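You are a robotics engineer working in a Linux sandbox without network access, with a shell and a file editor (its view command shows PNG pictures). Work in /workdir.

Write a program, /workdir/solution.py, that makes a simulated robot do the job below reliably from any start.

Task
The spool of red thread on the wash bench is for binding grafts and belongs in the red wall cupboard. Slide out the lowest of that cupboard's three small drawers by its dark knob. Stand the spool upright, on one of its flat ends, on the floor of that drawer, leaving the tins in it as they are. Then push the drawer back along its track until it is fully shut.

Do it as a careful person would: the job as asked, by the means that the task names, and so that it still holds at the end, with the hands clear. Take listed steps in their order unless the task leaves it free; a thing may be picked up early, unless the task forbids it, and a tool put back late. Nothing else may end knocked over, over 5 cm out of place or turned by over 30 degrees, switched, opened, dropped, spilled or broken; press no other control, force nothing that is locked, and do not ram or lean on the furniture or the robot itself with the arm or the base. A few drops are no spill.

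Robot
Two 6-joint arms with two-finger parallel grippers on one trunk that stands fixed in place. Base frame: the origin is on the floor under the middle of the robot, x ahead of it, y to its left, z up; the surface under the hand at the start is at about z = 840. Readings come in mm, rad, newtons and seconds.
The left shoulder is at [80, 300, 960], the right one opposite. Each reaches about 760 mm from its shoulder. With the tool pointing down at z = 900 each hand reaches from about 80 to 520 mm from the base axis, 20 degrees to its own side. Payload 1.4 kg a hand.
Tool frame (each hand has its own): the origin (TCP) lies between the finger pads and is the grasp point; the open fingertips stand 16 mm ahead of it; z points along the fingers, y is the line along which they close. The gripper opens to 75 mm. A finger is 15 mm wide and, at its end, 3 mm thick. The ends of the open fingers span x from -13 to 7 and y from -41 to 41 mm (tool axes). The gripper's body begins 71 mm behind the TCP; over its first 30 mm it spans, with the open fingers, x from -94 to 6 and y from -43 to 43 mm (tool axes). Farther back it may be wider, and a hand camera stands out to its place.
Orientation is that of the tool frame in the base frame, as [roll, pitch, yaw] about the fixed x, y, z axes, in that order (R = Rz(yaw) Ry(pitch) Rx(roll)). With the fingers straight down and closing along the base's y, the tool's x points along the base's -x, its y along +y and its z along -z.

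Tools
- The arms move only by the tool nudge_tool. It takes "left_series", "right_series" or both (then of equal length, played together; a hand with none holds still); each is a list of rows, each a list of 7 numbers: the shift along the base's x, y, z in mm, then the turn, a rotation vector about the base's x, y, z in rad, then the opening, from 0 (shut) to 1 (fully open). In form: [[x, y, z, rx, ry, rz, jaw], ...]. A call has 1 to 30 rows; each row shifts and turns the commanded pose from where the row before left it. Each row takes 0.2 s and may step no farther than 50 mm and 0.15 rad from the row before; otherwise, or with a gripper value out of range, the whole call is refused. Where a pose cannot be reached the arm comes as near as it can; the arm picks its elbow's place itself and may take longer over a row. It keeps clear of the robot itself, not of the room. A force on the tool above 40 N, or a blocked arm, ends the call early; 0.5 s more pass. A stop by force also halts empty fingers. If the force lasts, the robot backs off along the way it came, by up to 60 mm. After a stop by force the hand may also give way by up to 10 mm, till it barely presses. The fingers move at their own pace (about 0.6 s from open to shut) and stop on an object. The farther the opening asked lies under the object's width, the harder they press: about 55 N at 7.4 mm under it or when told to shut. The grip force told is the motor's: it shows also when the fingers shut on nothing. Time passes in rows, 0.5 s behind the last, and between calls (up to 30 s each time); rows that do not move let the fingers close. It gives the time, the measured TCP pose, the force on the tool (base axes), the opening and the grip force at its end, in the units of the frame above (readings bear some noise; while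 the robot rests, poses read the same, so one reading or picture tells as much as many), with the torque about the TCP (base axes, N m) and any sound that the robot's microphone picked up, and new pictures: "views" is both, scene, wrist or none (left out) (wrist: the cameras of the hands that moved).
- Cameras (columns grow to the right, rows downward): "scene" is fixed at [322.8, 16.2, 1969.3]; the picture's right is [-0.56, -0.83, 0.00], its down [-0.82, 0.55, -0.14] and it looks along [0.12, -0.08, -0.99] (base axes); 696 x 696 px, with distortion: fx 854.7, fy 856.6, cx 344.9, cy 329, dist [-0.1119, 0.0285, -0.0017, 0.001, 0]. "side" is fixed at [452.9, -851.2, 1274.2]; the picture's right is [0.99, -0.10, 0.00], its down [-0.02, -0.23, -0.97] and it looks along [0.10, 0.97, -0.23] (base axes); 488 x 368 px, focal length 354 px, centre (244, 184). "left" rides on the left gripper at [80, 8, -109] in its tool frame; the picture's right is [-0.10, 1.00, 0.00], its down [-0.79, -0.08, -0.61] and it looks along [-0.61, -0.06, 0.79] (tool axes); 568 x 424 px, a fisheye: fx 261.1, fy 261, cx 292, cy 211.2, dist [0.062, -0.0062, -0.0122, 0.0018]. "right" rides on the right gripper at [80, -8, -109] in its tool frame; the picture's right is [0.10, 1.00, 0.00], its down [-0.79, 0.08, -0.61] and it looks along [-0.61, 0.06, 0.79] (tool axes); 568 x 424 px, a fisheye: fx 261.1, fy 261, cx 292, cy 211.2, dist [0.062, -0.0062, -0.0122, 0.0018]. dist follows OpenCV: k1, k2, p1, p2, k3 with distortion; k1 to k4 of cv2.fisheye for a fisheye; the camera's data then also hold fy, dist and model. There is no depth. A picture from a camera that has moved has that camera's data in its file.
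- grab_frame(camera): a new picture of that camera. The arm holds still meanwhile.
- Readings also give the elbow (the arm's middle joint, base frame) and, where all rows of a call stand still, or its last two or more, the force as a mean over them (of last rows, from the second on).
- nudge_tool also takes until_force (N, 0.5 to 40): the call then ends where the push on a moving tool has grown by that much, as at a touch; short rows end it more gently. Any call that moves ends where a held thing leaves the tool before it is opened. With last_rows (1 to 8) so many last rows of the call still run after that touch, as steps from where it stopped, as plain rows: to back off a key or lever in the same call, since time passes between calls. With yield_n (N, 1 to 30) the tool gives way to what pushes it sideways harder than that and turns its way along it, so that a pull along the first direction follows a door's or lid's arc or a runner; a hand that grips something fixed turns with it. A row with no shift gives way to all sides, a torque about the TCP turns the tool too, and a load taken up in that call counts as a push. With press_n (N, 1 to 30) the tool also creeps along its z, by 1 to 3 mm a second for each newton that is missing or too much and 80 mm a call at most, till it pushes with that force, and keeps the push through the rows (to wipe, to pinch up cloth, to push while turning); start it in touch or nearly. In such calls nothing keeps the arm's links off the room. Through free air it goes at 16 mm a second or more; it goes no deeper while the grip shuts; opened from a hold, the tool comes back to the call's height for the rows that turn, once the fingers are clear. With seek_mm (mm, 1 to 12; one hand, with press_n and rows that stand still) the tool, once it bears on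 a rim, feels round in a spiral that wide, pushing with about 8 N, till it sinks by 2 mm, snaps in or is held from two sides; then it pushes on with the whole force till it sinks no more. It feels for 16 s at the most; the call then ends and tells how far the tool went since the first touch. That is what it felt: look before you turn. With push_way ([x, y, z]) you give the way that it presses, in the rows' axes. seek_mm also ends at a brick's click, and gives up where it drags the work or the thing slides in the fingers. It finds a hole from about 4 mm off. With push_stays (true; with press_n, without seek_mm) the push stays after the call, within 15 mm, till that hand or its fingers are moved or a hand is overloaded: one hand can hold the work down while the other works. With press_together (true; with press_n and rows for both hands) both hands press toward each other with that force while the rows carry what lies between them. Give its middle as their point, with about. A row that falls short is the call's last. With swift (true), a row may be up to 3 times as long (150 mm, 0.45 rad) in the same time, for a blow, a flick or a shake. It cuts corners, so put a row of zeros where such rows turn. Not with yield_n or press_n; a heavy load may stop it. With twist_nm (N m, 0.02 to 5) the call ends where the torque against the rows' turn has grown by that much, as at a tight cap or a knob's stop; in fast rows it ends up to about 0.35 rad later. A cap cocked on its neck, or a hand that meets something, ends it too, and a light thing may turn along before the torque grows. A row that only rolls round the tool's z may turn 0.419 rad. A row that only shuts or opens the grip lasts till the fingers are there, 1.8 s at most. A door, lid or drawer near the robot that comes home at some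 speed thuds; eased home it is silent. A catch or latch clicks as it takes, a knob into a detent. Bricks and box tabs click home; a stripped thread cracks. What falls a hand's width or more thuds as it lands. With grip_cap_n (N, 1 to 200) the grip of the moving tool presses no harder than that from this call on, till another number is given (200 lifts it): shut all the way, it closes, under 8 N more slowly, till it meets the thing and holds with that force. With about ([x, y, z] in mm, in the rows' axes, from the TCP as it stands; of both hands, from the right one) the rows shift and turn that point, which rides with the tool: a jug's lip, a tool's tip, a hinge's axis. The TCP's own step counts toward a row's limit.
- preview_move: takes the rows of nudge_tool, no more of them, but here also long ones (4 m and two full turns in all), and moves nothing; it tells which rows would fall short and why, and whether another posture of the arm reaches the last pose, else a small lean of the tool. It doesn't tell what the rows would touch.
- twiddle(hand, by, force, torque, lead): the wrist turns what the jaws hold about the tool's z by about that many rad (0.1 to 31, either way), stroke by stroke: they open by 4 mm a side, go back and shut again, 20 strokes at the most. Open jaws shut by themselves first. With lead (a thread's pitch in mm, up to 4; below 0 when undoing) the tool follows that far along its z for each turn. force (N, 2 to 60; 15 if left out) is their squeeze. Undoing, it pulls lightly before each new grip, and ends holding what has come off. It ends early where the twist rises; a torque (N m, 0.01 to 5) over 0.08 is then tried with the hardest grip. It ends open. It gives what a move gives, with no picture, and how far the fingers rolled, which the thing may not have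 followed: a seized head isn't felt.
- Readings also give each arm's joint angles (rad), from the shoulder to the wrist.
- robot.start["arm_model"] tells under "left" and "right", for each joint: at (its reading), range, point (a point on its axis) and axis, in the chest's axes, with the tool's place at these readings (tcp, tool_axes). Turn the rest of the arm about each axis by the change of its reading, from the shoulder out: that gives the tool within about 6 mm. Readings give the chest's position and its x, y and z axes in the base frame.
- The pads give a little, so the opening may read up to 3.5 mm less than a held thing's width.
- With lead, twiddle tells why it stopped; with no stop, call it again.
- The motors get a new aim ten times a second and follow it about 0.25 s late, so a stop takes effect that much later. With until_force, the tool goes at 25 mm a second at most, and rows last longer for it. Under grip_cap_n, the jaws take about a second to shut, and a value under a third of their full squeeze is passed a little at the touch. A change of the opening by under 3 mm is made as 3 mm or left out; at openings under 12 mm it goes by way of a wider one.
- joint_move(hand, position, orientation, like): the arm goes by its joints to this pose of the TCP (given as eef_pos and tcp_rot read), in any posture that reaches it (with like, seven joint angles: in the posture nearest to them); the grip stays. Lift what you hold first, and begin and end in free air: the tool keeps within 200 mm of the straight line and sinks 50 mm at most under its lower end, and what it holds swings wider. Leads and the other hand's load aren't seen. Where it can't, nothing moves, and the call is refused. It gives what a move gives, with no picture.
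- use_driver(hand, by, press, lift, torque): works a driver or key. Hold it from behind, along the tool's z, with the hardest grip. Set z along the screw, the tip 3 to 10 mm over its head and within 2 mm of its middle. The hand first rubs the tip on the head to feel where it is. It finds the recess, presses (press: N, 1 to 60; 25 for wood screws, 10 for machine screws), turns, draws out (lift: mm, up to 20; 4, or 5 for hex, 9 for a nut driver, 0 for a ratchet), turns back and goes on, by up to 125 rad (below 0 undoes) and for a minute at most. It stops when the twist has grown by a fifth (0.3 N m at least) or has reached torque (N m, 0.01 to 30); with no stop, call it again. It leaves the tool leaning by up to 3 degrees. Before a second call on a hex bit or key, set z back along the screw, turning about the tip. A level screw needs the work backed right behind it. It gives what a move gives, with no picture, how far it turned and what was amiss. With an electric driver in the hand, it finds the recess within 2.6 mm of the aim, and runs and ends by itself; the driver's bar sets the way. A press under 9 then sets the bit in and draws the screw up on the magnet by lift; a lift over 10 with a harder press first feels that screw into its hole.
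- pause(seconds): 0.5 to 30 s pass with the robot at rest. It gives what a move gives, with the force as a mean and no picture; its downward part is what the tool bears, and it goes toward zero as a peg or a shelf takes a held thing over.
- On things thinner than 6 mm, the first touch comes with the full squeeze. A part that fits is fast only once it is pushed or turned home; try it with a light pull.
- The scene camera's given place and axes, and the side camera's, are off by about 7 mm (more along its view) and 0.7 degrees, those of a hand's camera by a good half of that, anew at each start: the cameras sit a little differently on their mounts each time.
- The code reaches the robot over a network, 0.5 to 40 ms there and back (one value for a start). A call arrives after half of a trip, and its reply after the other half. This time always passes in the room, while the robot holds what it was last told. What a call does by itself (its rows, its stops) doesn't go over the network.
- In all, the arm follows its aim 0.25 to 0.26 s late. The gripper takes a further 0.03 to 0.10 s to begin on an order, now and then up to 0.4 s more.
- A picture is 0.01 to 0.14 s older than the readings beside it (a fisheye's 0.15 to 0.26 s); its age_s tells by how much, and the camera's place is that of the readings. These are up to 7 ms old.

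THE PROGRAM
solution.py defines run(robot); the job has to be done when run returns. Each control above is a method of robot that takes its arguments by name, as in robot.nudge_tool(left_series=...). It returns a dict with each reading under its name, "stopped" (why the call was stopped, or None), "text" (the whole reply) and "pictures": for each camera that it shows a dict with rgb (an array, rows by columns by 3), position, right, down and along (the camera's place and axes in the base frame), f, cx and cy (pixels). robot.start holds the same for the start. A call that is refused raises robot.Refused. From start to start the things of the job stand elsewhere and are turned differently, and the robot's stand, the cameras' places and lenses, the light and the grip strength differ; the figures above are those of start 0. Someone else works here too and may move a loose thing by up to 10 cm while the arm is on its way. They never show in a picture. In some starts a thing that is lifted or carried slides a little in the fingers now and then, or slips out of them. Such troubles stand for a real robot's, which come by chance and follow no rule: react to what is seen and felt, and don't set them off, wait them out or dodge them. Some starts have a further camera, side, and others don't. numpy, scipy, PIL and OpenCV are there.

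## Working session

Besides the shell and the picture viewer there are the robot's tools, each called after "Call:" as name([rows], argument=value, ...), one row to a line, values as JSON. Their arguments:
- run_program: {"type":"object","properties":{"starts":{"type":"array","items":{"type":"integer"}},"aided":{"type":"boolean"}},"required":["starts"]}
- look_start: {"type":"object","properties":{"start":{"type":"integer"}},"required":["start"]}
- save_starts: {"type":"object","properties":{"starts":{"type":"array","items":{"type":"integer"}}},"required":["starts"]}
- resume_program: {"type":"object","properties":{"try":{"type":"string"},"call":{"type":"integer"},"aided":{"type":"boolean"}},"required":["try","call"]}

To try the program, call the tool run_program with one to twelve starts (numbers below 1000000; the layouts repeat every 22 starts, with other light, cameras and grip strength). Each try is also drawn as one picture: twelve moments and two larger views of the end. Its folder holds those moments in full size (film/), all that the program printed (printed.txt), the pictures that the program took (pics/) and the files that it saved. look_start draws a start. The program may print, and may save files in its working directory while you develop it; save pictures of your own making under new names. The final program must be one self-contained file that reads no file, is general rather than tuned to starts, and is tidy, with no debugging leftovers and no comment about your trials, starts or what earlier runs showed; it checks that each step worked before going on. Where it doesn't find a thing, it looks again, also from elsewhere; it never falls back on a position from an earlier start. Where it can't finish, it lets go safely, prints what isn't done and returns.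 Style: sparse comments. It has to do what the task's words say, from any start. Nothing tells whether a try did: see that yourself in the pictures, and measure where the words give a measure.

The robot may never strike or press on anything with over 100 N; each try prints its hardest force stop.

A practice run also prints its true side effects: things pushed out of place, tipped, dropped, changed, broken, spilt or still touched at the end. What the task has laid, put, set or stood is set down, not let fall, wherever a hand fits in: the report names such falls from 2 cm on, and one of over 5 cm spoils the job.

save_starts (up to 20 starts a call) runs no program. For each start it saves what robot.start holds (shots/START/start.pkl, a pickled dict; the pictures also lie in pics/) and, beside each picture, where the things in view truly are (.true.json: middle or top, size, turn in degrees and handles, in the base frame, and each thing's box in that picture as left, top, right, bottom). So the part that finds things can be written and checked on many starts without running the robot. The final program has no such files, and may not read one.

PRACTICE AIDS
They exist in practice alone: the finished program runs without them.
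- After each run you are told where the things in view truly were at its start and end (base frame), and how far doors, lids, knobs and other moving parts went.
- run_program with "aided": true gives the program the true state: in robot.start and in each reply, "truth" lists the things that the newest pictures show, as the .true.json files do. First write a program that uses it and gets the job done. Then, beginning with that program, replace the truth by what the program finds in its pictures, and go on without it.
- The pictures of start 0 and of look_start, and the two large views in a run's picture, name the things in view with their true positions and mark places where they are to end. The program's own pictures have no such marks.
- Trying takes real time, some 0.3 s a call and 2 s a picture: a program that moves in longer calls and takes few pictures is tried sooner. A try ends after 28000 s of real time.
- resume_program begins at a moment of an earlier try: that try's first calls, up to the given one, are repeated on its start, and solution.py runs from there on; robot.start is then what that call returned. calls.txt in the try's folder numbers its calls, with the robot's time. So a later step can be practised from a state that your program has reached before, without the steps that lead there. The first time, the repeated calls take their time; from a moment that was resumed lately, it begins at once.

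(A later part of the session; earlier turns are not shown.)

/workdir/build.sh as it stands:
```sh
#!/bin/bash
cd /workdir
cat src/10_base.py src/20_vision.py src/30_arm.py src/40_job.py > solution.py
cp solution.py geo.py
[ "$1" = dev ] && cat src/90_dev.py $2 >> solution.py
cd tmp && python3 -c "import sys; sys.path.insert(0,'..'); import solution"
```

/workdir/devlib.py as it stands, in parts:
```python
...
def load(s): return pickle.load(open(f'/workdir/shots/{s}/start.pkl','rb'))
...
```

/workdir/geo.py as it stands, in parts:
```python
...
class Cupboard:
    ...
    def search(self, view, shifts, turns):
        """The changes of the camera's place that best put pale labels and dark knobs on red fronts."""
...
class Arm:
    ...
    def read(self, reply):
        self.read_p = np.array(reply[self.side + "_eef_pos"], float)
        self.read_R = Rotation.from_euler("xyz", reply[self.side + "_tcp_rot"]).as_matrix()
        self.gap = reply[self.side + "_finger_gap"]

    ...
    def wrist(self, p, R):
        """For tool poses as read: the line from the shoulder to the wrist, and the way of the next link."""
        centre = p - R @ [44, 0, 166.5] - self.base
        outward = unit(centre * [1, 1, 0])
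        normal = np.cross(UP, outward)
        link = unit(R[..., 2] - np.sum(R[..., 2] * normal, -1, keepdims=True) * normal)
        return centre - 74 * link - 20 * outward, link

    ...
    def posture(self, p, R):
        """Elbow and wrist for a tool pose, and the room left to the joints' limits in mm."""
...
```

Call:
resume_program(try="039_start5034", call=113)

```text
start 5034: the program ran to its end; ended at 177 s after 0 calls; force stops 0; side effects: orchard cupboard grafting is still touched; picture: runs/043_start5034/film.png
truly, at the start (base frame, mm): grafting drawer middle [742.0, -30.0, 1158.0], slid to 0.0 (shut 0.0, open 158.0); thread spool middle [657.0, -292.0, 862.0], turned 124.0 degrees; soap tablet middle [440.0, -334.0, 849.0], turned -90.0 degrees; soap tablet middle [440.0, -389.0, 849.0], turned -78.0 degrees; soap tablet middle [510.0, -334.0, 849.0], turned -66.0 degrees; soap tablet middle [510.0, -389.0, 849.0], turned -54.0 degrees; well pump switch middle [526.0, 325.0, 752.0], turned to -30.0 degrees (shut -30.0, open 30.0); priming cock middle [565.0, 432.0, 830.0], turned to -0.0 degrees (shut 0.0, open 90.0); peg drawer middle [573.0, -456.0, 702.0], slid to 0.0 (shut 0.0, open 360.0); dish cloth middle [490.0, -616.0, 841.0], its own corners [[358.0, -544.0, 841.0], [359.0, -548.0, 843.0], [619.0, -548.0, 843.0], [620.0, -547.0, 841.0]], 53% lying open; hand pump lever middle [220.0, 636.0, 993.0], turned to -0.0 degrees (shut 0.0, open 35.0); pot of basil middle [760.0, -521.0, 965.0], turned -90.0 degrees; suction valve middle [385.0, 600.0, 580.0], turned to 90.0 degrees (shut 0.0, open 90.0)
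truly, at the end (base frame, mm): grafting drawer middle [742.0, -30.0, 1158.0], slid to -0.0 (shut 0.0, open 158.0); plant tag drawer middle [742.0, -30.0, 1247.0], slid to 0.0 (shut 0.0, open 158.0); soap tablet middle [440.0, -334.0, 849.0], turned -90.0 degrees; soap tablet middle [440.0, -389.0, 849.0], turned -78.0 degrees; raffia drawer middle [742.0, -30.0, 1335.0], slid to 0.0 (shut 0.0, open 158.0); soap tablet middle [510.0, -334.0, 849.0], turned -66.0 degrees; soap tablet middle [510.0, -389.0, 849.0], turned -54.0 degrees; well pump plug middle [888.0, -20.0, 950.0], turned -90.0 degrees; button drawer middle [786.0, -333.0, 1276.0], slid to 0.0 (shut 0.0, open 115.0); dish cloth middle [490.0, -616.0, 841.0], its own corners [[358.0, -544.0, 841.0], [359.0, -548.0, 843.0], [619.0, -548.0, 843.0], [620.0, -547.0, 841.0]], 53% lying open; peg drawer middle [573.0, -456.0, 702.0], slid to 0.0 (shut 0.0, open 360.0); pot of basil middle [760.0, -521.0, 965.0], turned -90.0 degrees
truly, parts that move: grafting drawer slides from 0 (shut) to 158 (open) mm: 0 at the start, 0 to 0 on the way, -0 at the end; well pump switch turns from -30 (shut) to 30 (open) degrees: -30 at the start, -30 to -30 on the way, -30 at the end; priming cock turns from 0 (shut) to 90 (open) degrees: -0 at the start, -0 to -0 on the way, -0 at the end; peg drawer slides from 0 (shut) to 360 (open) mm: 0 at the start, 0 to 0 on the way, 0 at the end; hand pump lever turns from 0 (shut) to 35 (open) degrees: -0 at the start, -0 to -0 on the way, -0 at the end; suction valve turns from 0 (shut) to 90 (open) degrees: 90 at the start, 90 to 90 on the way, 90 at the end; plant tag drawer slides from 0 (shut) to 158 (open) mm: 0 at the start, 0 to 0 on the way, 0 at the end; raffia drawer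 slides from 0 (shut) to 158 (open) mm: 0 at the start, 0 to 0 on the way, 0 at the end
['time_s: 176.9', 'left_eef_pos: [649.9, -21.8, 1146.6]', 'left_tcp_rot: [2.0, 1.414, 2.072]', 'left_contact_force: [-16.6, -0.6, 5.8]', 'left_wrist_torque: [-0.32, -0.12, -0.06]', 'left_finger_gap: 21.1', 'left_grip_force: 56.5', 'left_joint angles: [0.672, 1.077, 0.0, 0.229, 0.356, 2.318, -0.082]', 'left_elbow: [257.1, 143.1, 1084.9]', 'left hand out of reach, approached as far as the arm can: row 5 (row 5: the arm is stretched; short by 4.0 mm and 0.0 rad)', "left joints allow a turn about the tool's z of: [0.0, -0.175]"]
```

```bash
cd /workdir && cat src/90_*.py | head -70; ./build.sh dev; ls src
```

```text
# ---- development harness
import pickle as _pk, time as _time
np.set_printoptions(precision=1, suppress=True, linewidth=200)
_LOG, _FITS, _T = [], [], [0.0]
_OUT = open("dev.txt", "w") if __name__ != "solution_check" else None
def _say(*a):
    print("%.0f" % _T[0], *a, file=_OUT, flush=True)
class _Proxy:
    def __init__(s, r): s.r = r; s.start = r.start; s.Refused = r.Refused; _LOG.append(("start", {}, r.start))
    def __getattr__(s, name):
        def f(**k):
            o = getattr(s.r, name)(**k); _LOG.append((name, k, o)); _T[0] = o.get("time_s", _T[0])
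            if name == "nudge_tool":
                side = "left" if "left_series" in k else "right"
                extra = o["text"].split("\n")
                known = ("time_s", "left_", "right_", "chest", "truth", "left joints", "right joints")
                extra = [l for l in extra if not l.startswith(known)]
                _say("  #%d" % (len(_LOG) - 1), side[0], len(k[side + "_series"]), "p", o[side + "_eef_pos"], "F", o[side + "_contact_force"], "gap", o[side + "_finger_gap"], o["stopped"] or "", [e[:200] for e in extra if e.strip() not in ("done","")])
            else:
                sp = [(t["centre"], t.get("tilt")) for t in o.get("truth", []) if t["name"] == "thread spool"]
                dr = [t["now"] for t in o.get("truth", []) if t["name"] == "grafting drawer" and "now" in t]
                _say("  #%d" % (len(_LOG) - 1), name, k, sp, dr)
            return o
        return f
def _fmt(v):
    if isinstance(v, np.ndarray):
        if v.shape == (3, 3) and np.abs(v).max() < 1.01: return "R(h%.0f t%.0f r%.0f)" % (math.degrees(math.atan2(v[1, 2], v[0, 2])), math.degrees(math.acos(-v[2, 2])), math.degrees(math.atan2(v[2, 1], -v[2, 0])))
        return str(v).replace("\n", "") if v.size < 10 else str(v.shape)
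    if isinstance(v, (tuple, list)): return "(" + ", ".join(_fmt(u) for u in v) + ")"
    if isinstance(v, float): return "%.2f" % v
    return str(v) if isinstance(v, (bool, int, str, type(None), np.bool_)) else ""
def _wrap(owner, name, after=None):
    f = getattr(owner, name) if not isinstance(owner, dict) else owner[name]
    def g(*a, **k):
        r = f(*a, **k); _say(name, "->", _fmt(r) if name != "plan_descent" else "", after(a, r) if after else ""); return r
    if isinstance(owner, dict): owner[name] = g
    else: setattr(owner, name, g)
def _arm(a): return "%s bias %s twist %s mount %s" % (a.side, a.bias, np.degrees(rotvec(a.twist)), a.mount - a.given_mount)
_fo = fit_outline
def fit_outline(view, outline, sigma, reaches, guess=None):
    r = _fo(view, outline, sigma, reaches, guess)
    if len(sigma) > 3: _FITS.append((len(_LOG) - 1, len(sigma), r[1], [(view.pixels(g[1]), view.shows(view.pixels(g[1])) * g[4]) for g in outline(r[0])]))
    return r
_wrap(Cupboard, "best_fit", lambda a, r: "turn %s" % np.degrees(r[0][3:6]))
_wrap(Job, "register", lambda a, r: _arm(a[1]) + " out %.1f origin %s" % (a[0].cupboard.out, a[0].cupboard.origin))
_wrap(Job, "spot_spool", lambda a, r: _arm(a[0].right))
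_wrap(globals(), "fit_spool", lambda a, r: "axis %s" % np.degrees(r[0][1]))
_wrap(Job, "check_hold", lambda a, r: "%s axis tilt %.1f roll %.1f" % (a[0].held[0], math.degrees(math.atan2(-a[0].held[1][0], -a[0].held[1][2])), math.degrees(a[0].held[1][1])) if a[0].held else "")
_wrap(Job, "plan_grip")
_wrap(Job, "spool_stands")
_wrap(Job, "close_in")
_wrap(Job, "set_down")
_fi = Failed.__init__
Failed.__init__ = lambda s, *a: (_say("RAISED", type(s).__name__, *a), _fi(s, *a))[1]
_wrap(Job, "survey", lambda a, r: a[0].lane)
_wrap(Job, "plan_descent", lambda a, r: "t%.1f " % math.degrees(math.acos(-r[-1][1][2, 2])) + " ".join("%s r%.0f s%.0f" % ((p - a[0].cupboard.origin).round(), a[0].cupboard.clearance(p + hand_points(48) @ R.T).min(), a[0].right.posture(p, R)[2]) for p, R in r[::3]))
_wrap(Arm, "step", lambda a, r: "miss %s %s" % (a[0].p - a[1], np.degrees(rotvec(a[0].R @ a[2].T))))
_wrap(Arm, "lower", lambda a, r: "miss %s %s" % (a[0].p - a[1], np.degrees(rotvec(a[0].R @ a[2].T))))
_run = run
def run(robot):
    try:
        _run(_Proxy(robot))
    except Exception:
        import traceback; _say(traceback.format_exc()); print("CRASH", traceback.format_exc()[-300:])
    finally:
        _pk.dump((_LOG, _FITS), open("log.pkl", "wb"))
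10_base.py
20_vision.py
30_arm.py
40_job.py
90_dev.py
91_tip.py
92_resume.py
93_force.py
```

Call:
run_program(starts=[5034], aided=true)

```text
start 5034: the program ran to its end; ended at 171 s after 112 calls; force stops 0; side effects: none; picture: runs/044_start5034/film.png
truly, at the start (base frame, mm): grafting drawer middle [742.0, -30.0, 1158.0], slid to 0.0 (shut 0.0, open 158.0); thread spool middle [657.0, -292.0, 862.0], turned 124.0 degrees; soap tablet middle [440.0, -334.0, 849.0], turned -90.0 degrees; soap tablet middle [440.0, -389.0, 849.0], turned -78.0 degrees; soap tablet middle [510.0, -334.0, 849.0], turned -66.0 degrees; soap tablet middle [510.0, -389.0, 849.0], turned -54.0 degrees; well pump switch middle [526.0, 325.0, 752.0], turned to -30.0 degrees (shut -30.0, open 30.0); priming cock middle [565.0, 432.0, 830.0], turned to -0.0 degrees (shut 0.0, open 90.0); peg drawer middle [573.0, -456.0, 702.0], slid to 0.0 (shut 0.0, open 360.0); dish cloth middle [490.0, -616.0, 841.0], its own corners [[358.0, -544.0, 841.0], [359.0, -548.0, 843.0], [619.0, -548.0, 843.0], [620.0, -547.0, 841.0]], 53% lying open; hand pump lever middle [220.0, 636.0, 993.0], turned to -0.0 degrees (shut 0.0, open 35.0); pot of basil middle [760.0, -521.0, 965.0], turned -90.0 degrees; suction valve middle [385.0, 600.0, 580.0], turned to 90.0 degrees (shut 0.0, open 90.0)
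truly, at the end (base frame, mm): grafting drawer middle [742.0, -30.0, 1158.0], slid to -0.0 (shut 0.0, open 158.0); thread spool middle [772.0, -124.0, 1161.0], turned 130.0 degrees; soap tablet middle [440.0, -334.0, 849.0], turned -90.0 degrees; soap tablet middle [440.0, -389.0, 849.0], turned -78.0 degrees; soap tablet middle [510.0, -334.0, 849.0], turned -66.0 degrees; soap tablet middle [510.0, -389.0, 849.0], turned -54.0 degrees; dish cloth middle [490.0, -616.0, 841.0], its own corners [[358.0, -544.0, 841.0], [359.0, -548.0, 843.0], [619.0, -548.0, 843.0], [620.0, -547.0, 841.0]], 53% lying open; well pump switch middle [526.0, 325.0, 752.0], turned to -30.0 degrees (shut -30.0, open 30.0); priming cock middle [565.0, 432.0, 830.0], turned to -0.0 degrees (shut 0.0, open 90.0); peg drawer middle [573.0, -456.0, 702.0], slid to 0.0 (shut 0.0, open 360.0); pot of basil middle [760.0, -521.0, 965.0], turned -90.0 degrees; plant tag drawer middle [742.0, -30.0, 1247.0], slid to 0.0 (shut 0.0, open 158.0)
truly, parts that move: grafting drawer slides from 0 (shut) to 158 (open) mm: 0 at the start, 0 to 158.4 on the way, -0 at the end; well pump switch turns from -30 (shut) to 30 (open) degrees: -30 at the start, -30 to -30 on the way, -30 at the end; priming cock turns from 0 (shut) to 90 (open) degrees: -0 at the start, -0 to -0 on the way, -0 at the end; peg drawer slides from 0 (shut) to 360 (open) mm: 0 at the start, 0 to 0 on the way, 0 at the end; hand pump lever turns from 0 (shut) to 35 (open) degrees: -0 at the start, -0 to -0 on the way, -0 at the end; suction valve turns from 0 (shut) to 90 (open) degrees: 90 at the start, 90 to 90 on the way, 90 at the end; plant tag drawer slides from 0 (shut) to 158 (open) mm: 0 at the start, 0 to 0 on the way, 0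 at the end; raffia drawer slides from 0 (shut) to 158 (open) mm: 0 at the start, 0 to 0 on the way, 0 at the end
Done: the spool stands in the drawer, and that is shut.
```

```bash
cd /workdir && head -48 runs/044_start5034/dev.txt | cut -c1-200; echo ...; tail -36 runs/044_start5034/dev.txt | cut -c1-220
```

```text
6   #1 l 26 p [390.3, 201.0, 1090.0] F [0.4, 0.8, 2.5] gap 75.1  []
10   #2 r 16 p [399.3, -328.8, 1027.8] F [3.7, 0.1, 1.8] gap 75.1  []
10   #3 grab_frame {'camera': 'scene'} [([657.0, -292.0, 862.0], 0)] [0.0]
10 best_fit -> ([-22.7  27.9  14.3  -0.   -0.    0.    0. ], [[65.9 72. ] [37.5 42. ] [ 8.7 40. ]]) turn [-0.3 -0.5  0.5]
14   #4 l 14 p [473.1, -24.7, 1156.1] F [-1.5, 4.1, -0.4] gap 75.1  []
14   #5 grab_frame {'camera': 'left'} [([657.0, -292.0, 862.0], 0)] [0.0]
14 best_fit -> ([-5.3 -4.3  5.  -0.1 -0.  -0.   0. ], [[71. 72.] [39. 42.] [34. 34.]]) turn [-4.6 -1.3 -1.1]
14 register -> True left bias [-7.4  0.7  7.8] twist [-4.6 -1.3 -1.1] mount [ 7.1 -4.  -8.4] out 0.0 origin [ 642.7  -27.9 1157.1]
16   #6 l 9 p [591.5, -28.0, 1152.8] F [-5.3, 3.9, -2.2] gap 55.9  []
16 step -> False miss [-3.6  0.6  3.5] [-0.8 -0.6  0.3]
17   #7 l 2 p [594.5, -29.1, 1151.3] F [-5.4, 4.6, -2.9] gap 55.9  []
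17 step -> True miss [-0.6 -0.5  2. ] [-0.1  0.  -0.2]
17   #8 grab_frame {'camera': 'left'} [([657.0, -292.0, 862.0], 0)] [0.0]
17 best_fit -> ([ 0.  -1.3 -1.   0.  -0.  -0.   0. ], [[43. 44.] [31. 33.] [22. 22.]]) turn [ 0.1 -0.4 -0.1]
17 register -> True left bias [-4.2 -1.4  7.5] twist [-4.5 -1.7 -1.2] mount [ 6.9 -4.1 -8.1] out 0.0 origin [ 646.4  -28.2 1157.1]
20   #9 l 6 p [627.3, -27.4, 1151.8] F [-6.1, 4.4, -2.1] gap 55.9  []
20 step -> False miss [-1.3 -0.5  2.2] [-0.1 -0.4 -0.1]
20   #10 l 2 p [628.6, -27.4, 1151.1] F [-6.0, 4.0, -2.1] gap 55.9  []
20 step -> True miss [ 0.  -0.5  1.5] [ 0.1  0.1 -0.1]
20   #11 grab_frame {'camera': 'left'} [([657.0, -292.0, 862.0], 0)] [0.0]
20 best_fit -> ([ 0.3  0.9 -0.3  0.  -0.  -0.   0. ], [[34. 37.] [26. 28.] [15. 15.]]) turn [ 0.2 -0.  -0. ]
20 register -> True left bias [-4.  -0.7  7.3] twist [-4.4 -1.7 -1.2] mount [ 6.8 -4.1 -8.3] out 0.0 origin [ 646.4  -28.2 1157.1]
22   #12 l 6 p [653.8, -27.6, 1151.6] F [-5.6, 3.0, -2.1] gap 55.9  []
22 step -> True miss [ 0.5 -0.1  1.8] [0.4 0.1 0.1]
24   #13 l 4 p [653.6, -26.0, 1152.5] F [-0.2, -1.2, 1.5] gap 21.1  []
30   #14 l 26 p [518.5, -28.3, 1150.0] F [9.5, -7.0, 2.1] gap 21.1  []
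31   #15 l 3 p [507.6, -28.2, 1149.7] F [6.1, -3.5, 2.5] gap 21.1  []
33   #16 l 7 p [505.0, -28.2, 1149.8] F [8.3, -5.7, 3.3] gap 21.1  []
35   #17 l 7 p [501.5, -28.2, 1150.0] F [8.8, -6.2, 1.9] gap 21.1  []
37   #18 l 7 p [498.0, -28.1, 1149.8] F [9.3, -8.3, 3.8] gap 21.1  []
39   #19 l 7 p [497.5, -28.1, 1149.9] F [12.1, -7.5, 4.2] gap 21.1  []
41   #20 l 7 p [497.1, -28.0, 1149.9] F [14.5, -10.4, 4.9] gap 21.1  []
42   #21 l 7 p [496.7, -28.1, 1149.9] F [17.8, -9.5, 3.4] gap 21.1  []
44   #22 l 5 p [497.2, -28.1, 1149.8] F [11.5, -6.4, 1.9] gap 21.1  []
46   #23 l 4 p [489.5, -31.7, 1141.1] F [4.3, -4.0, 0.2] gap 56.2  []
47   #24 l 4 p [445.2, -29.5, 1137.5] F [3.3, -3.9, 1.6] gap 56.2  []
47 step -> False miss [  6.3  -2.  -12.3] [ 0.6  0.7 -0.5]
48   #25 l 2 p [441.3, -28.6, 1142.9] F [1.0, -0.8, -1.6] gap 56.2  []
48 step -> False miss [ 2.4 -1.1 -6.9] [ 0.2  0.3 -0.2]
49   #26 l 2 p [439.7, -27.1, 1146.5] F [0.7, 1.0, -2.9] gap 56.2  []
49 step -> True miss [ 0.8  0.4 -3.3] [ 0.2  0.3 -0.1]
49   #27 grab_frame {'camera': 'left'} [([657.0, -292.0, 862.0], 0)] [158.4]
49 best_fit -> ([ 0.3 -0.9  1.1 -0.   0.   0.   2.4], [[48. 48.] [24. 25.] [ 0.  0.]]) turn [-0.4  0.6  0.2]
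49 register -> True left bias [-2.8 -0.6  7.2] twist [-4.8 -1.1 -1. ] mount [ 6.9 -4.1 -8.4] out 158.8 origin [ 646.4  -28.2 1157.1]
52   #28 l 14 p [394.7, 199.1, 1086.7] F [2.2, -1.6, 2.2] gap 56.2  []
52   #29 grab_frame {'camera': 'scene'} [([657.0, -292.0, 862.0], 0)] [158.4]
52 best_fit -> ([ 4.3  0.2 13.6 -0.  -0.   0.  -0.6], [[68.1 72. ] [35.  42. ] [ 5.9 20. ]]) turn [-0.4 -0.4  0.6]
52 survey -> None -92.5
...
132 best_fit -> ([-0.9  0.3  0.6  0.   0.   0.  -0.4], [[48. 48.] [27. 28.] [ 0.  0.]]) turn [0.1 0.  0.1]
132 register -> True left bias [-3.6 -0.3  7.6] twist [-4.7 -1.1 -0.9] mount [ 7.  -4.1 -8.4] out 159.0 origin [ 646.4  -28.2 1157.1]
134   #91 l 6 p [466.4, -26.9, 1151.0] F [-2.1, 1.8, -1.2] gap 56.2  []
134 step -> False miss [-2.5  1.   1.5] [-0.5  0.1  0.1]
135   #92 l 2 p [469.2, -27.7, 1146.8] F [-3.2, 3.0, -1.1] gap 56.2  []
135 step -> False miss [ 0.3  0.2 -2.7] [0.1 0.3 0.1]
136   #93 l 2 p [469.8, -28.6, 1151.6] F [0.0, 0.2, 0.9] gap 56.2  []
136 step -> False miss [ 0.9 -0.7  2.1] [ 0.1 -0.3 -0.1]
137   #94 l 2 p [469.8, -28.5, 1151.5] F [0.4, -0.7, 1.1] gap 56.2  []
137 step -> False miss [ 0.9 -0.6  2. ] [ 0.1 -0.3 -0.2]
138   #95 l 2 p [469.4, -28.6, 1149.9] F [0.2, -0.9, 1.6] gap 56.2  []
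138 step -> True miss [ 0.5 -0.7  0.4] [ 0.2  0.  -0.2]
138   #96 grab_frame {'camera': 'left'} [([613.0, -124.0, 1161.0], 0)] [158.4]
138 best_fit -> ([-1.6 -1.   0.3  0.  -0.  -0.   0. ], [[38. 39.] [18. 19.] [ 0.  0.]]) turn [ 0.1 -0.  -0.2]
138 register -> True left bias [-5.3 -1.9  8. ] twist [-4.7 -1.1 -1.2] mount [ 7.  -4.1 -8.4] out 159.0 origin [ 646.4  -28.2 1157.1]
140   #97 l 7 p [494.1, -25.5, 1149.4] F [-3.6, 2.1, -2.0] gap 56.2  []
140 step -> True miss [-1.5  0.8  0.3] [-0.1 -0.2  0.2]
142   #98 l 4 p [494.5, -26.3, 1149.2] F [-3.1, 2.0, 1.4] gap 21.1  []
147   #99 l 26 p [636.8, -27.6, 1149.9] F [-10.0, 5.8, 0.6] gap 21.1  []
150   #100 l 9 p [639.6, -27.6, 1150.2] F [-11.7, 6.6, 0.4] gap 21.1  []
152   #101 l 7 p [642.7, -27.2, 1150.2] F [-10.3, 5.4, -0.2] gap 21.1  []
153   #102 l 7 p [646.3, -26.7, 1151.0] F [-11.4, 6.0, -0.3] gap 21.1  []
155   #103 l 7 p [649.5, -26.1, 1151.5] F [-13.0, 6.3, 0.1] gap 21.1  ['heard: thud']
157   #104 l 7 p [648.7, -25.7, 1151.7] F [-15.9, 6.0, -0.7] gap 21.1  []
159   #105 l 7 p [646.4, -23.7, 1151.7] F [-13.2, 2.9, 2.1] gap 21.1  []
161   #106 l 7 p [647.0, -23.5, 1149.8] F [-11.3, 1.6, 3.0] gap 21.1  []
163   #107 l 5 p [648.5, -24.9, 1151.9] F [-3.6, -2.2, 3.9] gap 21.1  []
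164   #108 l 4 p [653.7, -26.8, 1150.4] F [-4.6, 0.3, 1.6] gap 55.9  []
166   #109 l 9 p [542.3, -25.1, 1141.3] F [4.1, -2.6, 1.6] gap 56.2  []
166 step -> False miss [ 5.7  1.2 -7.8] [ 0.9  0.7 -0.1]
167   #110 l 2 p [537.9, -26.9, 1145.6] F [3.6, -2.6, 1.4] gap 56.2  []
167 step -> True miss [ 1.3 -0.6 -3.5] [0.6 0.4 0.2]
167   #111 grab_frame {'camera': 'left'} [([772.0, -124.0, 1161.0], 0)] [-0.0]
167 best_fit -> ([ 2.3  2.9 -0.6  0.   0.  -0.  -4.3], [[70. 72.] [40. 42.] [29. 29.]]) turn [ 0.3  0.1 -0.2]
167 register -> True left bias [-2.9  0.1  7.3] twist [-4.4 -1.  -1.4] mount [ 7.1 -4.1 -8.4] out 0.8 origin [ 646.4  -28.2 1157.1]
171   #112 l 16 p [394.4, 199.6, 1084.8] F [0.5, -1.3, -0.6] gap 56.2  []
```

```bash
cd /workdir && cat > /tmp/sl.py <<'EOF'
import glob,re,os
# per logged run: knob-held left-hand pushes when shutting
for f in sorted(glob.glob('runs/0*/dev.txt')):
    L=open(f).read().splitlines()
    seg=[];segs=[];out=None
    for l in L:
        m=re.search(r'register -> True left.* out ([-\d.]+)',l)
        if m and not seg: out=float(m.group(1))
        m=re.match(r'\d+\s+#\d+ l (\d+) p \[([^\]]+)\] F \[([^\]]+)\] gap ([\d.]+)(.*)',l)
        if m:
            g=float(m.group(4))
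            if g<25: seg.append((float(m.group(2).split(',')[0]),float(m.group(3).split(',')[0]),'R' if 'reach' in m.group(5) else ''))
            elif seg: segs.append((out,seg,float(m.group(2).split(',')[0]),float(m.group(3).split(',')[0])));seg=[]
    for out,s,e,fe in segs:
        if len(s)>2 and s[-1][0]>s[0][0] and int(f[5:8])>=24:
            print(f[5:-8],'out',out,'done %.1f'%(max(x[0] for x in s)-s[0][0]),'end',s[-1][0],'n',len(s),'Fmax',min(x[1] for x in s),'rel %.1f %.0f'%(e-s[-1][0],fe),''.join(x[2] for x in s))
EOF
python3 /tmp/sl.py
```

```text
024_start19 out 159.6 done 159.0 end 645.0 n 10 Fmax -17.6 rel 0.0 2 
024_start35 out 159.8 done 159.2 end 610.5 n 10 Fmax -19.4 rel 0.8 1 
027_start420 out 158.8 done 160.2 end 591.1 n 11 Fmax -19.7 rel -0.2 -1 
027_start422 out 159.3 done 160.7 end 577.5 n 11 Fmax -19.3 rel 0.0 2 
027_start431 out 158.2 done 159.5 end 610.0 n 11 Fmax -18.9 rel 0.0 -4 
027_start439 out 158.7 done 158.5 end 598.0 n 10 Fmax -19.5 rel 0.3 -1 
027_start446 out 159.6 done 159.6 end 583.1 n 10 Fmax -17.8 rel 0.0 -0 
027_start458 out 158.8 done 153.9 end 646.3 n 9 Fmax -12.2 rel -0.5 2 
027_start461 out 159.6 done 158.5 end 599.2 n 10 Fmax -16.7 rel -0.1 2 
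027_start475 out 159.7 done 159.1 end 610.9 n 10 Fmax -17.4 rel 0.3 -2 
027_start479 out 159.3 done 158.7 end 652.4 n 10 Fmax -20.3 rel 0.2 0 
027_start486 out 159.8 done 159.6 end 590.8 n 10 Fmax -16.2 rel -0.1 -3 
027_start492 out 159.3 done 158.6 end 600.6 n 10 Fmax -17.5 rel -0.7 0 
027_start499 out 158.9 done 158.9 end 599.4 n 11 Fmax -20.4 rel 0.0 -4 
033_start5012 out 159.7 done 154.5 end 650.2 n 9 Fmax -11.1 rel 4.4 -1 
033_start502 out 159.1 done 155.6 end 645.5 n 9 Fmax -13.5 rel 7.5 0 
033_start506 out 159.1 done 159.1 end 597.8 n 10 Fmax -17.6 rel 4.2 -2 
033_start516 out 159.1 done 159.6 end 644.4 n 10 Fmax -15.4 rel 5.9 0 
033_start517 out 159.6 done 160.0 end 646.7 n 11 Fmax -16.8 rel 4.2 -6 
033_start523 out 159.0 done 158.9 end 652.4 n 11 Fmax -19.6 rel -1.6 -4 
033_start525 out 160.2 done 159.1 end 645.7 n 10 Fmax -18.4 rel 3.5 -3 
033_start531 out 158.6 done 159.7 end 589.3 n 11 Fmax -16.9 rel 4.4 -3 
035_start303 out 158.5 done 158.1 end 655.1 n 10 Fmax -16.6 rel -1.3 -3 
035_start5024 out 158.9 done 159.2 end 600.6 n 11 Fmax -23.5 rel -1.6 -3 
036_start5024 out 158.9 done 159.5 end 602.3 n 11 Fmax -20.5 rel -1.4 -1 
037_start303 out 158.5 done 158.0 end 651.6 n 10 Fmax -18.9 rel -1.3 -1 
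038_start602 out 160.4 done 158.6 end 600.3 n 10 Fmax -18.6 rel -1.5 -2 
038_start607 out 158.8 done 159.8 end 612.5 n 11 Fmax -20.3 rel 4.7 -3 
038_start611 out 159.7 done 158.2 end 653.6 n 10 Fmax -18.9 rel -1.2 -2 
038_start613 out 160.6 done 159.3 end 644.7 n 10 Fmax -18.7 rel 4.8 -2 
038_start629 out 159.2 done 159.3 end 612.8 n 10 Fmax -18.0 rel 4.6 -4 
038_start635 out 159.5 done 159.5 end 644.8 n 11 Fmax -20.9 rel 5.1 -4 
044_start5034 out 159.0 done 155.0 end 648.5 n 10 Fmax -15.9 rel 5.2 -5 
```

```bash
cd /workdir && ./build.sh; grep -c thud runs/03[3-8]*/dev.txt | tr '\n' ' '; ls shots | tr '\n' ' '
```

```text
runs/033_start5012/dev.txt:0 runs/033_start502/dev.txt:1 runs/033_start506/dev.txt:0 runs/033_start516/dev.txt:1 runs/033_start517/dev.txt:0 runs/033_start523/dev.txt:0 runs/033_start525/dev.txt:1 runs/033_start531/dev.txt:0 runs/035_start303/dev.txt:0 runs/035_start5024/dev.txt:1 runs/036_start5024/dev.txt:1 runs/037_start303/dev.txt:0 runs/038_start602/dev.txt:0 runs/038_start607/dev.txt:0 runs/038_start611/dev.txt:1 runs/038_start613/dev.txt:0 runs/038_start629/dev.txt:1 runs/038_start635/dev.txt:0 0 1 10 11 12 13 14 15 16 17 18 19 2 20 21 22 23 24 25 26 27 28 29 3 30 31 32 33 34 35 36 37 38 39 4 5 6 7 8 9 
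```

```bash
cd /workdir && cat > /tmp/kn.py <<'EOF'
import glob,json,pickle,sys,os
sys.path.insert(0,'/workdir')
import numpy as np, solution as S
class A: pass
a=A(); a.base=np.array([60.,300,960]); 
rows=[]
for d in sorted(glob.glob('shots/*'),key=lambda s:int(s.split('/')[1])):
    n=int(d.split('/')[1])
    if n>=22: continue
    f=glob.glob(d+'/pics/*scene.true.json')[0]
    t=json.load(open(f)); t=t if isinstance(t,list) else t.get('things',t)
    dr=[x for x in t if x['name']=='grafting drawer'][0]
    c=np.array(dr['centre'],float); knob=c-[100,0,0]
    st=pickle.load(open(d+'/start.pkl','rb'))
    a.base=np.array([60.,300,st['chest position'][2]])
    sl=[S.FULL_SPAN-np.linalg.norm(S.Arm.wrist(a,knob+[3,0,0],S.rot(h*S.DEG*S.UP)@S.LEVEL)[0]) for h in (0,-4,-8,-12)]
    print(n,knob,st['chest position'][2],np.round(sl))
EOF
python3 /tmp/kn.py
```

```text
0 [ 592.  -30. 1158.] 959.9 [48. 54. 60. 65.]
1 [ 592.   20. 1158.] 959.9 [75. 81. 85. 89.]
2 [ 592.   20. 1158.] 959.9 [75. 81. 85. 89.]
3 [ 592.   20. 1158.] 959.9 [75. 81. 85. 89.]
4 [ 592.   20. 1158.] 960.0 [75. 81. 85. 89.]
5 [ 592.   20. 1158.] 960.0 [75. 81. 85. 89.]
6 [ 592.   20. 1158.] 959.9 [75. 81. 85. 89.]
7 [ 592.   20. 1158.] 959.9 [75. 81. 85. 89.]
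8 [ 592.   20. 1158.] 959.8 [75. 81. 85. 89.]
9 [ 592.   20. 1158.] 959.9 [75. 81. 85. 89.]
10 [ 642.  -30. 1158.] 959.7 [15. 21. 26. 30.]
11 [ 642.  -30. 1158.] 960.0 [15. 21. 26. 31.]
12 [ 592.   20. 1158.] 960.1 [75. 81. 85. 89.]
13 [ 592.  -30. 1158.] 959.8 [48. 54. 60. 65.]
14 [ 592.   20. 1158.] 960.0 [75. 81. 85. 89.]
15 [ 592.   20. 1158.] 959.9 [75. 81. 85. 89.]
16 [ 592.   20. 1158.] 959.9 [75. 81. 85. 89.]
17 [ 642.   20. 1158.] 960.1 [41. 46. 50. 54.]
18 [ 642.  -30. 1158.] 960.0 [15. 21. 26. 31.]
19 [ 642.   20. 1158.] 960.1 [41. 46. 50. 54.]
20 [ 592.   20. 1158.] 960.0 [75. 81. 85. 89.]
21 [ 592.  -30. 1158.] 960.1 [48. 55. 60. 65.]
```

```bash
cd /workdir
grep -n LEVEL src/*.py | cut -c1-140; for f in runs/038_start611 runs/038_start629 runs/033_start516 runs/035_start5024; do grep -B2 -A1 thud $f/dev.txt | cut -c1-130; echo; done
cat > /tmp/kn2.py <<'EOF'
import sys; sys.path.insert(0,'/workdir')
import numpy as np, solution as S
a=S.Arm.__new__(S.Arm); a.base=np.array([60.,300,960]); a.bias=np.zeros(3); a.twist=np.eye(3)
for k in ([592,20,1158],[592,-30,1158],[642,20,1158],[642,-30,1158]):
    for back in (-3,170,158+90):
        print(k,back,[round(a.posture(np.array(k,float)-[back,0,0],S.aim(0,t*S.DEG))[2]) for t in (90,94,96,98,100)], a.posture(np.array(k,float)-[back,0,0],S.aim(0,96*S.DEG))[0].round())
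EOF
python3 /tmp/kn2.py
```

```text
src/10_base.py:21:LEVEL = np.array([[0.0, 0.0, 1.0], [0.0, 1.0, 0.0], [-1.0, 0.0, 0.0]])
src/40_job.py:54:            left.travel((cupboard.origin + [-170, aside, 0], LEVEL))
src/40_job.py:64:            self.left.settle(self.cupboard.knob + [-distance - back, aside, 0], LEVEL, tolerance=5, pace=25)
src/40_job.py:74:            left.settle(self.cupboard.knob - 22 * AHEAD, LEVEL)
src/40_job.py:76:            left.settle(self.cupboard.knob + 3 * AHEAD, LEVEL, pace=8)
154   #97 l 7 p [647.3, 22.2, 1149.2] F [-10.3, 4.5, 0.5] gap 21.1  []
156   #98 l 7 p [650.8, 22.2, 1149.3] F [-10.9, 3.7, -0.4] gap 21.1  []
158   #99 l 7 p [653.2, 22.3, 1149.3] F [-9.8, 4.2, -0.3] gap 21.1  ['heard: thud']
160   #100 l 7 p [653.8, 22.1, 1149.2] F [-15.7, 7.2, -0.4] gap 21.1  []

154   #97 l 7 p [605.9, -27.8, 1141.9] F [-9.3, 5.6, -0.1] gap 21.1  []
156   #98 l 7 p [609.0, -28.0, 1141.9] F [-9.8, 5.0, 0.9] gap 21.1  []
158   #99 l 7 p [612.6, -28.1, 1141.8] F [-9.7, 4.6, -0.4] gap 21.1  ['heard: thud']
160   #100 l 7 p [612.9, -28.2, 1141.8] F [-15.2, 8.0, -0.3] gap 21.1  []

158   #107 l 7 p [636.1, -26.0, 1164.1] F [-12.1, 5.5, -0.2] gap 21.2  []
160   #108 l 7 p [638.7, -25.7, 1164.4] F [-11.8, 6.3, -0.3] gap 21.2  []
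162   #109 l 7 p [643.3, -26.0, 1164.5] F [-12.0, 5.4, 1.0] gap 21.2  ['heard: thud']
164   #110 l 7 p [644.2, -25.9, 1164.2] F [-14.4, 6.7, 0.4] gap 21.2  []

162   #106 l 7 p [594.7, 22.0, 1150.2] F [-11.6, 5.1, -0.7] gap 21.1  []
164   #107 l 7 p [598.5, 21.9, 1150.2] F [-11.5, 4.7, 0.7] gap 21.1  []
166   #108 l 7 p [600.4, 22.4, 1150.2] F [-13.5, 4.8, 0.3] gap 21.1  ['heard: thud']
168   #109 l 7 p [600.6, 22.4, 1150.2] F [-16.6, 7.3, -0.2] gap 21.1  []

[592, 20, 1158] -3 [75, 86, 88, 88, 89] [ 167.  218. 1198.]
[592, 20, 1158] 170 [57, 57, 57, 57, 58] [  71.  283. 1224.]
[592, 20, 1158] 248 [36, 35, 36, 37, 38] [  54.  314. 1222.]
[592, -30, 1158] -3 [48, 59, 64, 68, 72] [ 183.  188. 1180.]
[592, -30, 1158] 170 [49, 49, 50, 50, 51] [  91.  246. 1221.]
[592, -30, 1158] 248 [30, 30, 31, 32, 33] [  71.  268. 1224.]
[642, 20, 1158] -3 [41, 51, 56, 60, 64] [ 205.  202. 1174.]
[642, 20, 1158] 170 [68, 68, 68, 68, 69] [  92.  262. 1222.]
[642, 20, 1158] 248 [50, 50, 50, 50, 51] [  63.  295. 1224.]
[642, -30, 1158] -3 [15, 25, 30, 34, 38] [ 221.  172. 1147.]
[642, -30, 1158] 170 [60, 60, 60, 60, 61] [ 112.  229. 1215.]
[642, -30, 1158] 248 [43, 43, 43, 44, 45] [  82.  255. 1222.]
```

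View /workdir/runs/039_start5042/film.png

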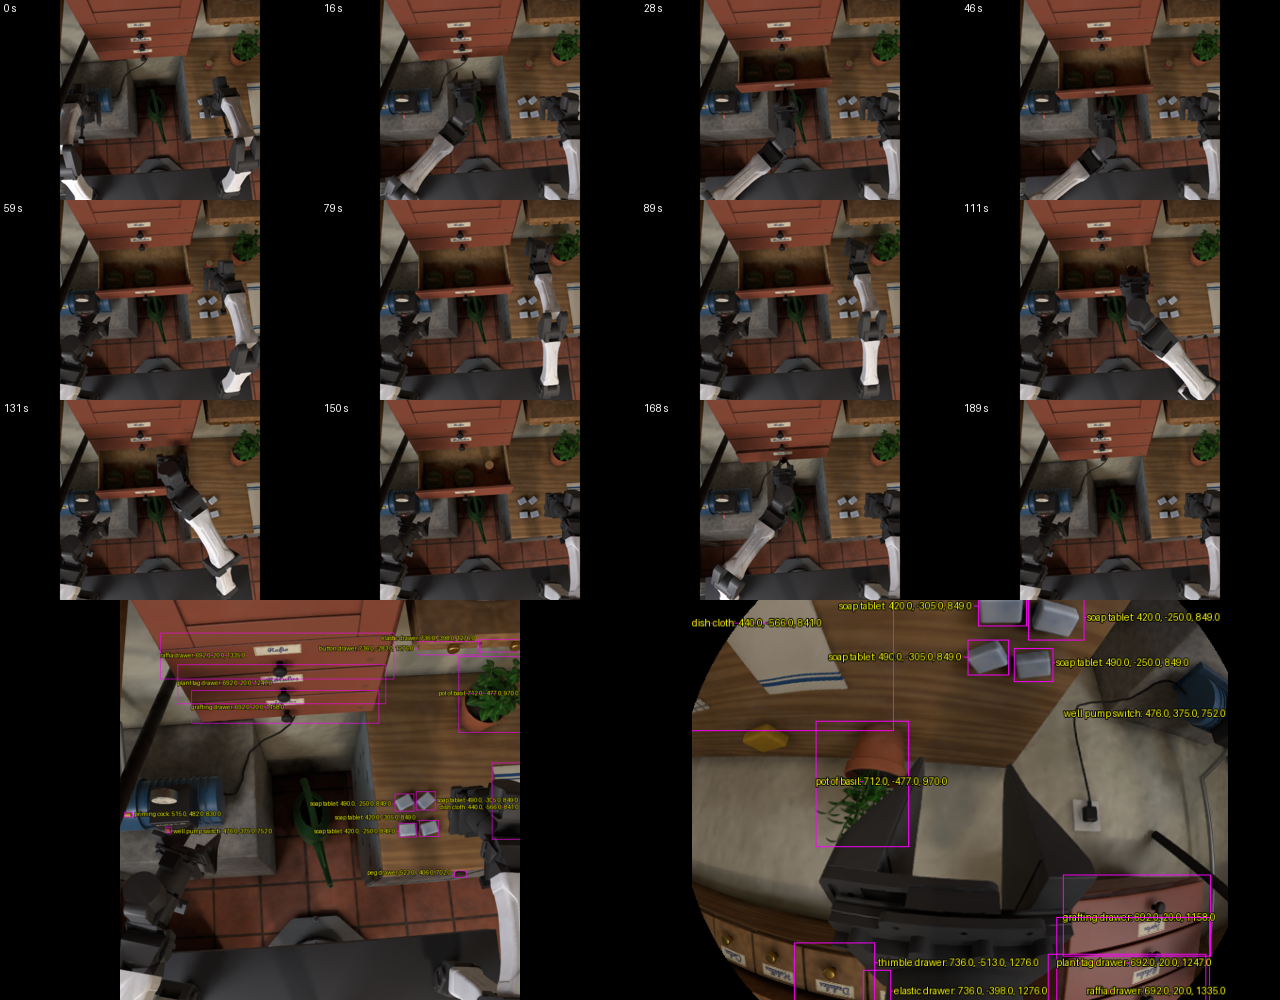

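```bash
cd /workdir && ls runs/039_start5042/film runs/039_start5042/pics | tr '\n' ' '; sed -n 28,70p runs/039_start5042/calls.txt | tr '\n' ';'; cat sheet.py | head -20; python3 - <<'EOF'
import json,glob
for f in sorted(glob.glob('runs/039_start5042/pics/*right.json')):
    j=json.load(open(f)); print(f[-16:], [round(v) for v in j['position']], [round(v,2) for v in j['along']])
EOF
```

```text
runs/039_start5042/film: 00_0s.png 01_16s.png 02_28s.png 03_46s.png 04_59s.png 05_79s.png 06_89s.png 07_111s.png 08_131s.png 09_150s.png 10_168s.png 11_189s.png  runs/039_start5042/pics: 000_left.json 000_left.png 000_right.json 000_right.png 000_scene.json 000_scene.png 000_side.json 000_side.png 004_scene.json 004_scene.png 006_left.json 006_left.png 009_left.json 009_left.png 012_left.json 012_left.png 034_left.json 034_left.png 037_scene.json 037_scene.png 040_right.json 040_right.png 042_right.json 042_right.png 045_right.json 045_right.png 047_right.json 047_right.png 051_right.json 051_right.png 053_right.json 053_right.png 056_right.json 056_right.png 064_right.json 064_right.png 072_right.json 072_right.png 077_right.json 077_right.png 080_right.json 080_right.png 086_right.json 086_right.png 091_right.json 091_right.png 094_right.json 094_right.png 096_right.json 096_right.png 127_scene.json 127_scene.png 129_left.json 129_left.png 131_left.json 131_left.png 150_left.json 150_left.png 28 53.1 s nudge_tool;29 53.1 s grab_frame;30 54.2 s nudge_tool;31 55.1 s nudge_tool;32 55.1 s grab_frame;33 58.0 s nudge_tool;34 58.0 s grab_frame;35 59.2 s nudge_tool;36 59.2 s grab_frame;37 61.9 s nudge_tool;38 61.9 s grab_frame;39 65.5 s nudge_tool;40 66.4 s nudge_tool;41 66.4 s grab_frame;42 69.2 s nudge_tool;43 69.2 s grab_frame;44 72.7 s nudge_tool;45 72.7 s grab_frame;46 75.4 s nudge_tool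;47 76.5 s nudge_tool;48 77.6 s nudge_tool;49 78.5 s nudge_tool;50 79.4 s nudge_tool;51 80.3 s nudge_tool;52 80.3 s grab_frame;53 81.3 s nudge_tool;54 82.2 s nudge_tool;55 83.1 s nudge_tool;56 84.0 s nudge_tool;57 85.0 s nudge_tool;58 85.8 s nudge_tool;59 85.8 s grab_frame;60 87.2 s nudge_tool;61 88.6 s nudge_tool;62 89.5 s nudge_tool;63 89.5 s grab_frame;64 90.7 s nudge_tool;65 91.6 s nudge_tool;66 91.6 s grab_frame;67 93.4 s nudge_tool;68 95.3 s nudge_tool;69 96.6 s nudge_tool;70 97.9 s nudge_tool;import sys,glob,cv2,numpy as np
ims=[]
for d in sorted(glob.glob(f'runs/{sys.argv[1]}_*')):
    f=sorted(glob.glob(d+'/pics/*scene.png'))[-1]
    im=cv2.imread(f); h,w=im.shape[:2]
    im=cv2.resize(im[0:int(h*.5),int(w*.0):int(w*.6)],(360,300)); im=(255*(im/255.)**.6).astype(np.uint8)
    cv2.putText(im,d[-4:],(5,18),0,.6,(0,255,255),2); ims.append(im)
while len(ims)%4: ims.append(0*ims[0])
cv2.imwrite('tmp/sheet.png',np.vstack([np.hstack(ims[i:i+4]) for i in range(0,len(ims),4)]))
s/000_right.json [318, -306, 993] [0.61, 0.07, -0.79]
s/040_right.json [270, -337, 1067] [0.96, 0.06, -0.26]
s/042_right.json [445, -298, 1018] [0.94, 0.03, -0.34]
s/045_right.json [412, -296, 1013] [0.94, 0.03, -0.35]
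s/047_right.json [514, -341, 926] [0.97, 0.19, 0.14]
s/051_right.json [272, -338, 1068] [0.97, 0.08, -0.24]
s/053_right.json [446, -284, 1021] [0.93, -0.08, -0.35]
s/056_right.json [581, -296, 926] [0.95, -0.28, 0.12]
s/064_right.json [612, -300, 894] [0.94, -0.32, 0.13]
s/072_right.json [613, -299, 898] [0.94, -0.32, 0.14]
s/077_right.json [617, -299, 879] [0.94, -0.32, 0.14]
s/080_right.json [619, -300, 865] [0.94, -0.32, 0.14]
s/086_right.json [588, -290, 920] [0.94, -0.32, 0.12]
s/091_right.json [340, -82, 1231] [0.82, 0.04, 0.58]
s/094_right.json [381, -80, 1222] [0.83, 0.04, 0.55]
s/096_right.json [409, -82, 1220] [0.91, 0.05, 0.41]
```

```bash
cd /workdir && python3 - <<'EOF'
import cv2,numpy as np
d='runs/039_start5042/'
def g(im): return (255*(im/255.)**.6).astype(np.uint8)
a=[g(cv2.resize(cv2.imread(d+'film/'+f)[60:360,450:696],(369,450))) for f in ('04_59s.png','05_79s.png','06_89s.png','07_111s.png')]
b=[g(cv2.resize(cv2.imread(d+'pics/%s_right.png'%n),(369,276))) for n in ('047','053','056','080')]
cv2.imwrite('tmp/b5042.png',np.vstack([np.hstack(a),np.hstack(b)]))
EOF
```

```text
(no output)
```

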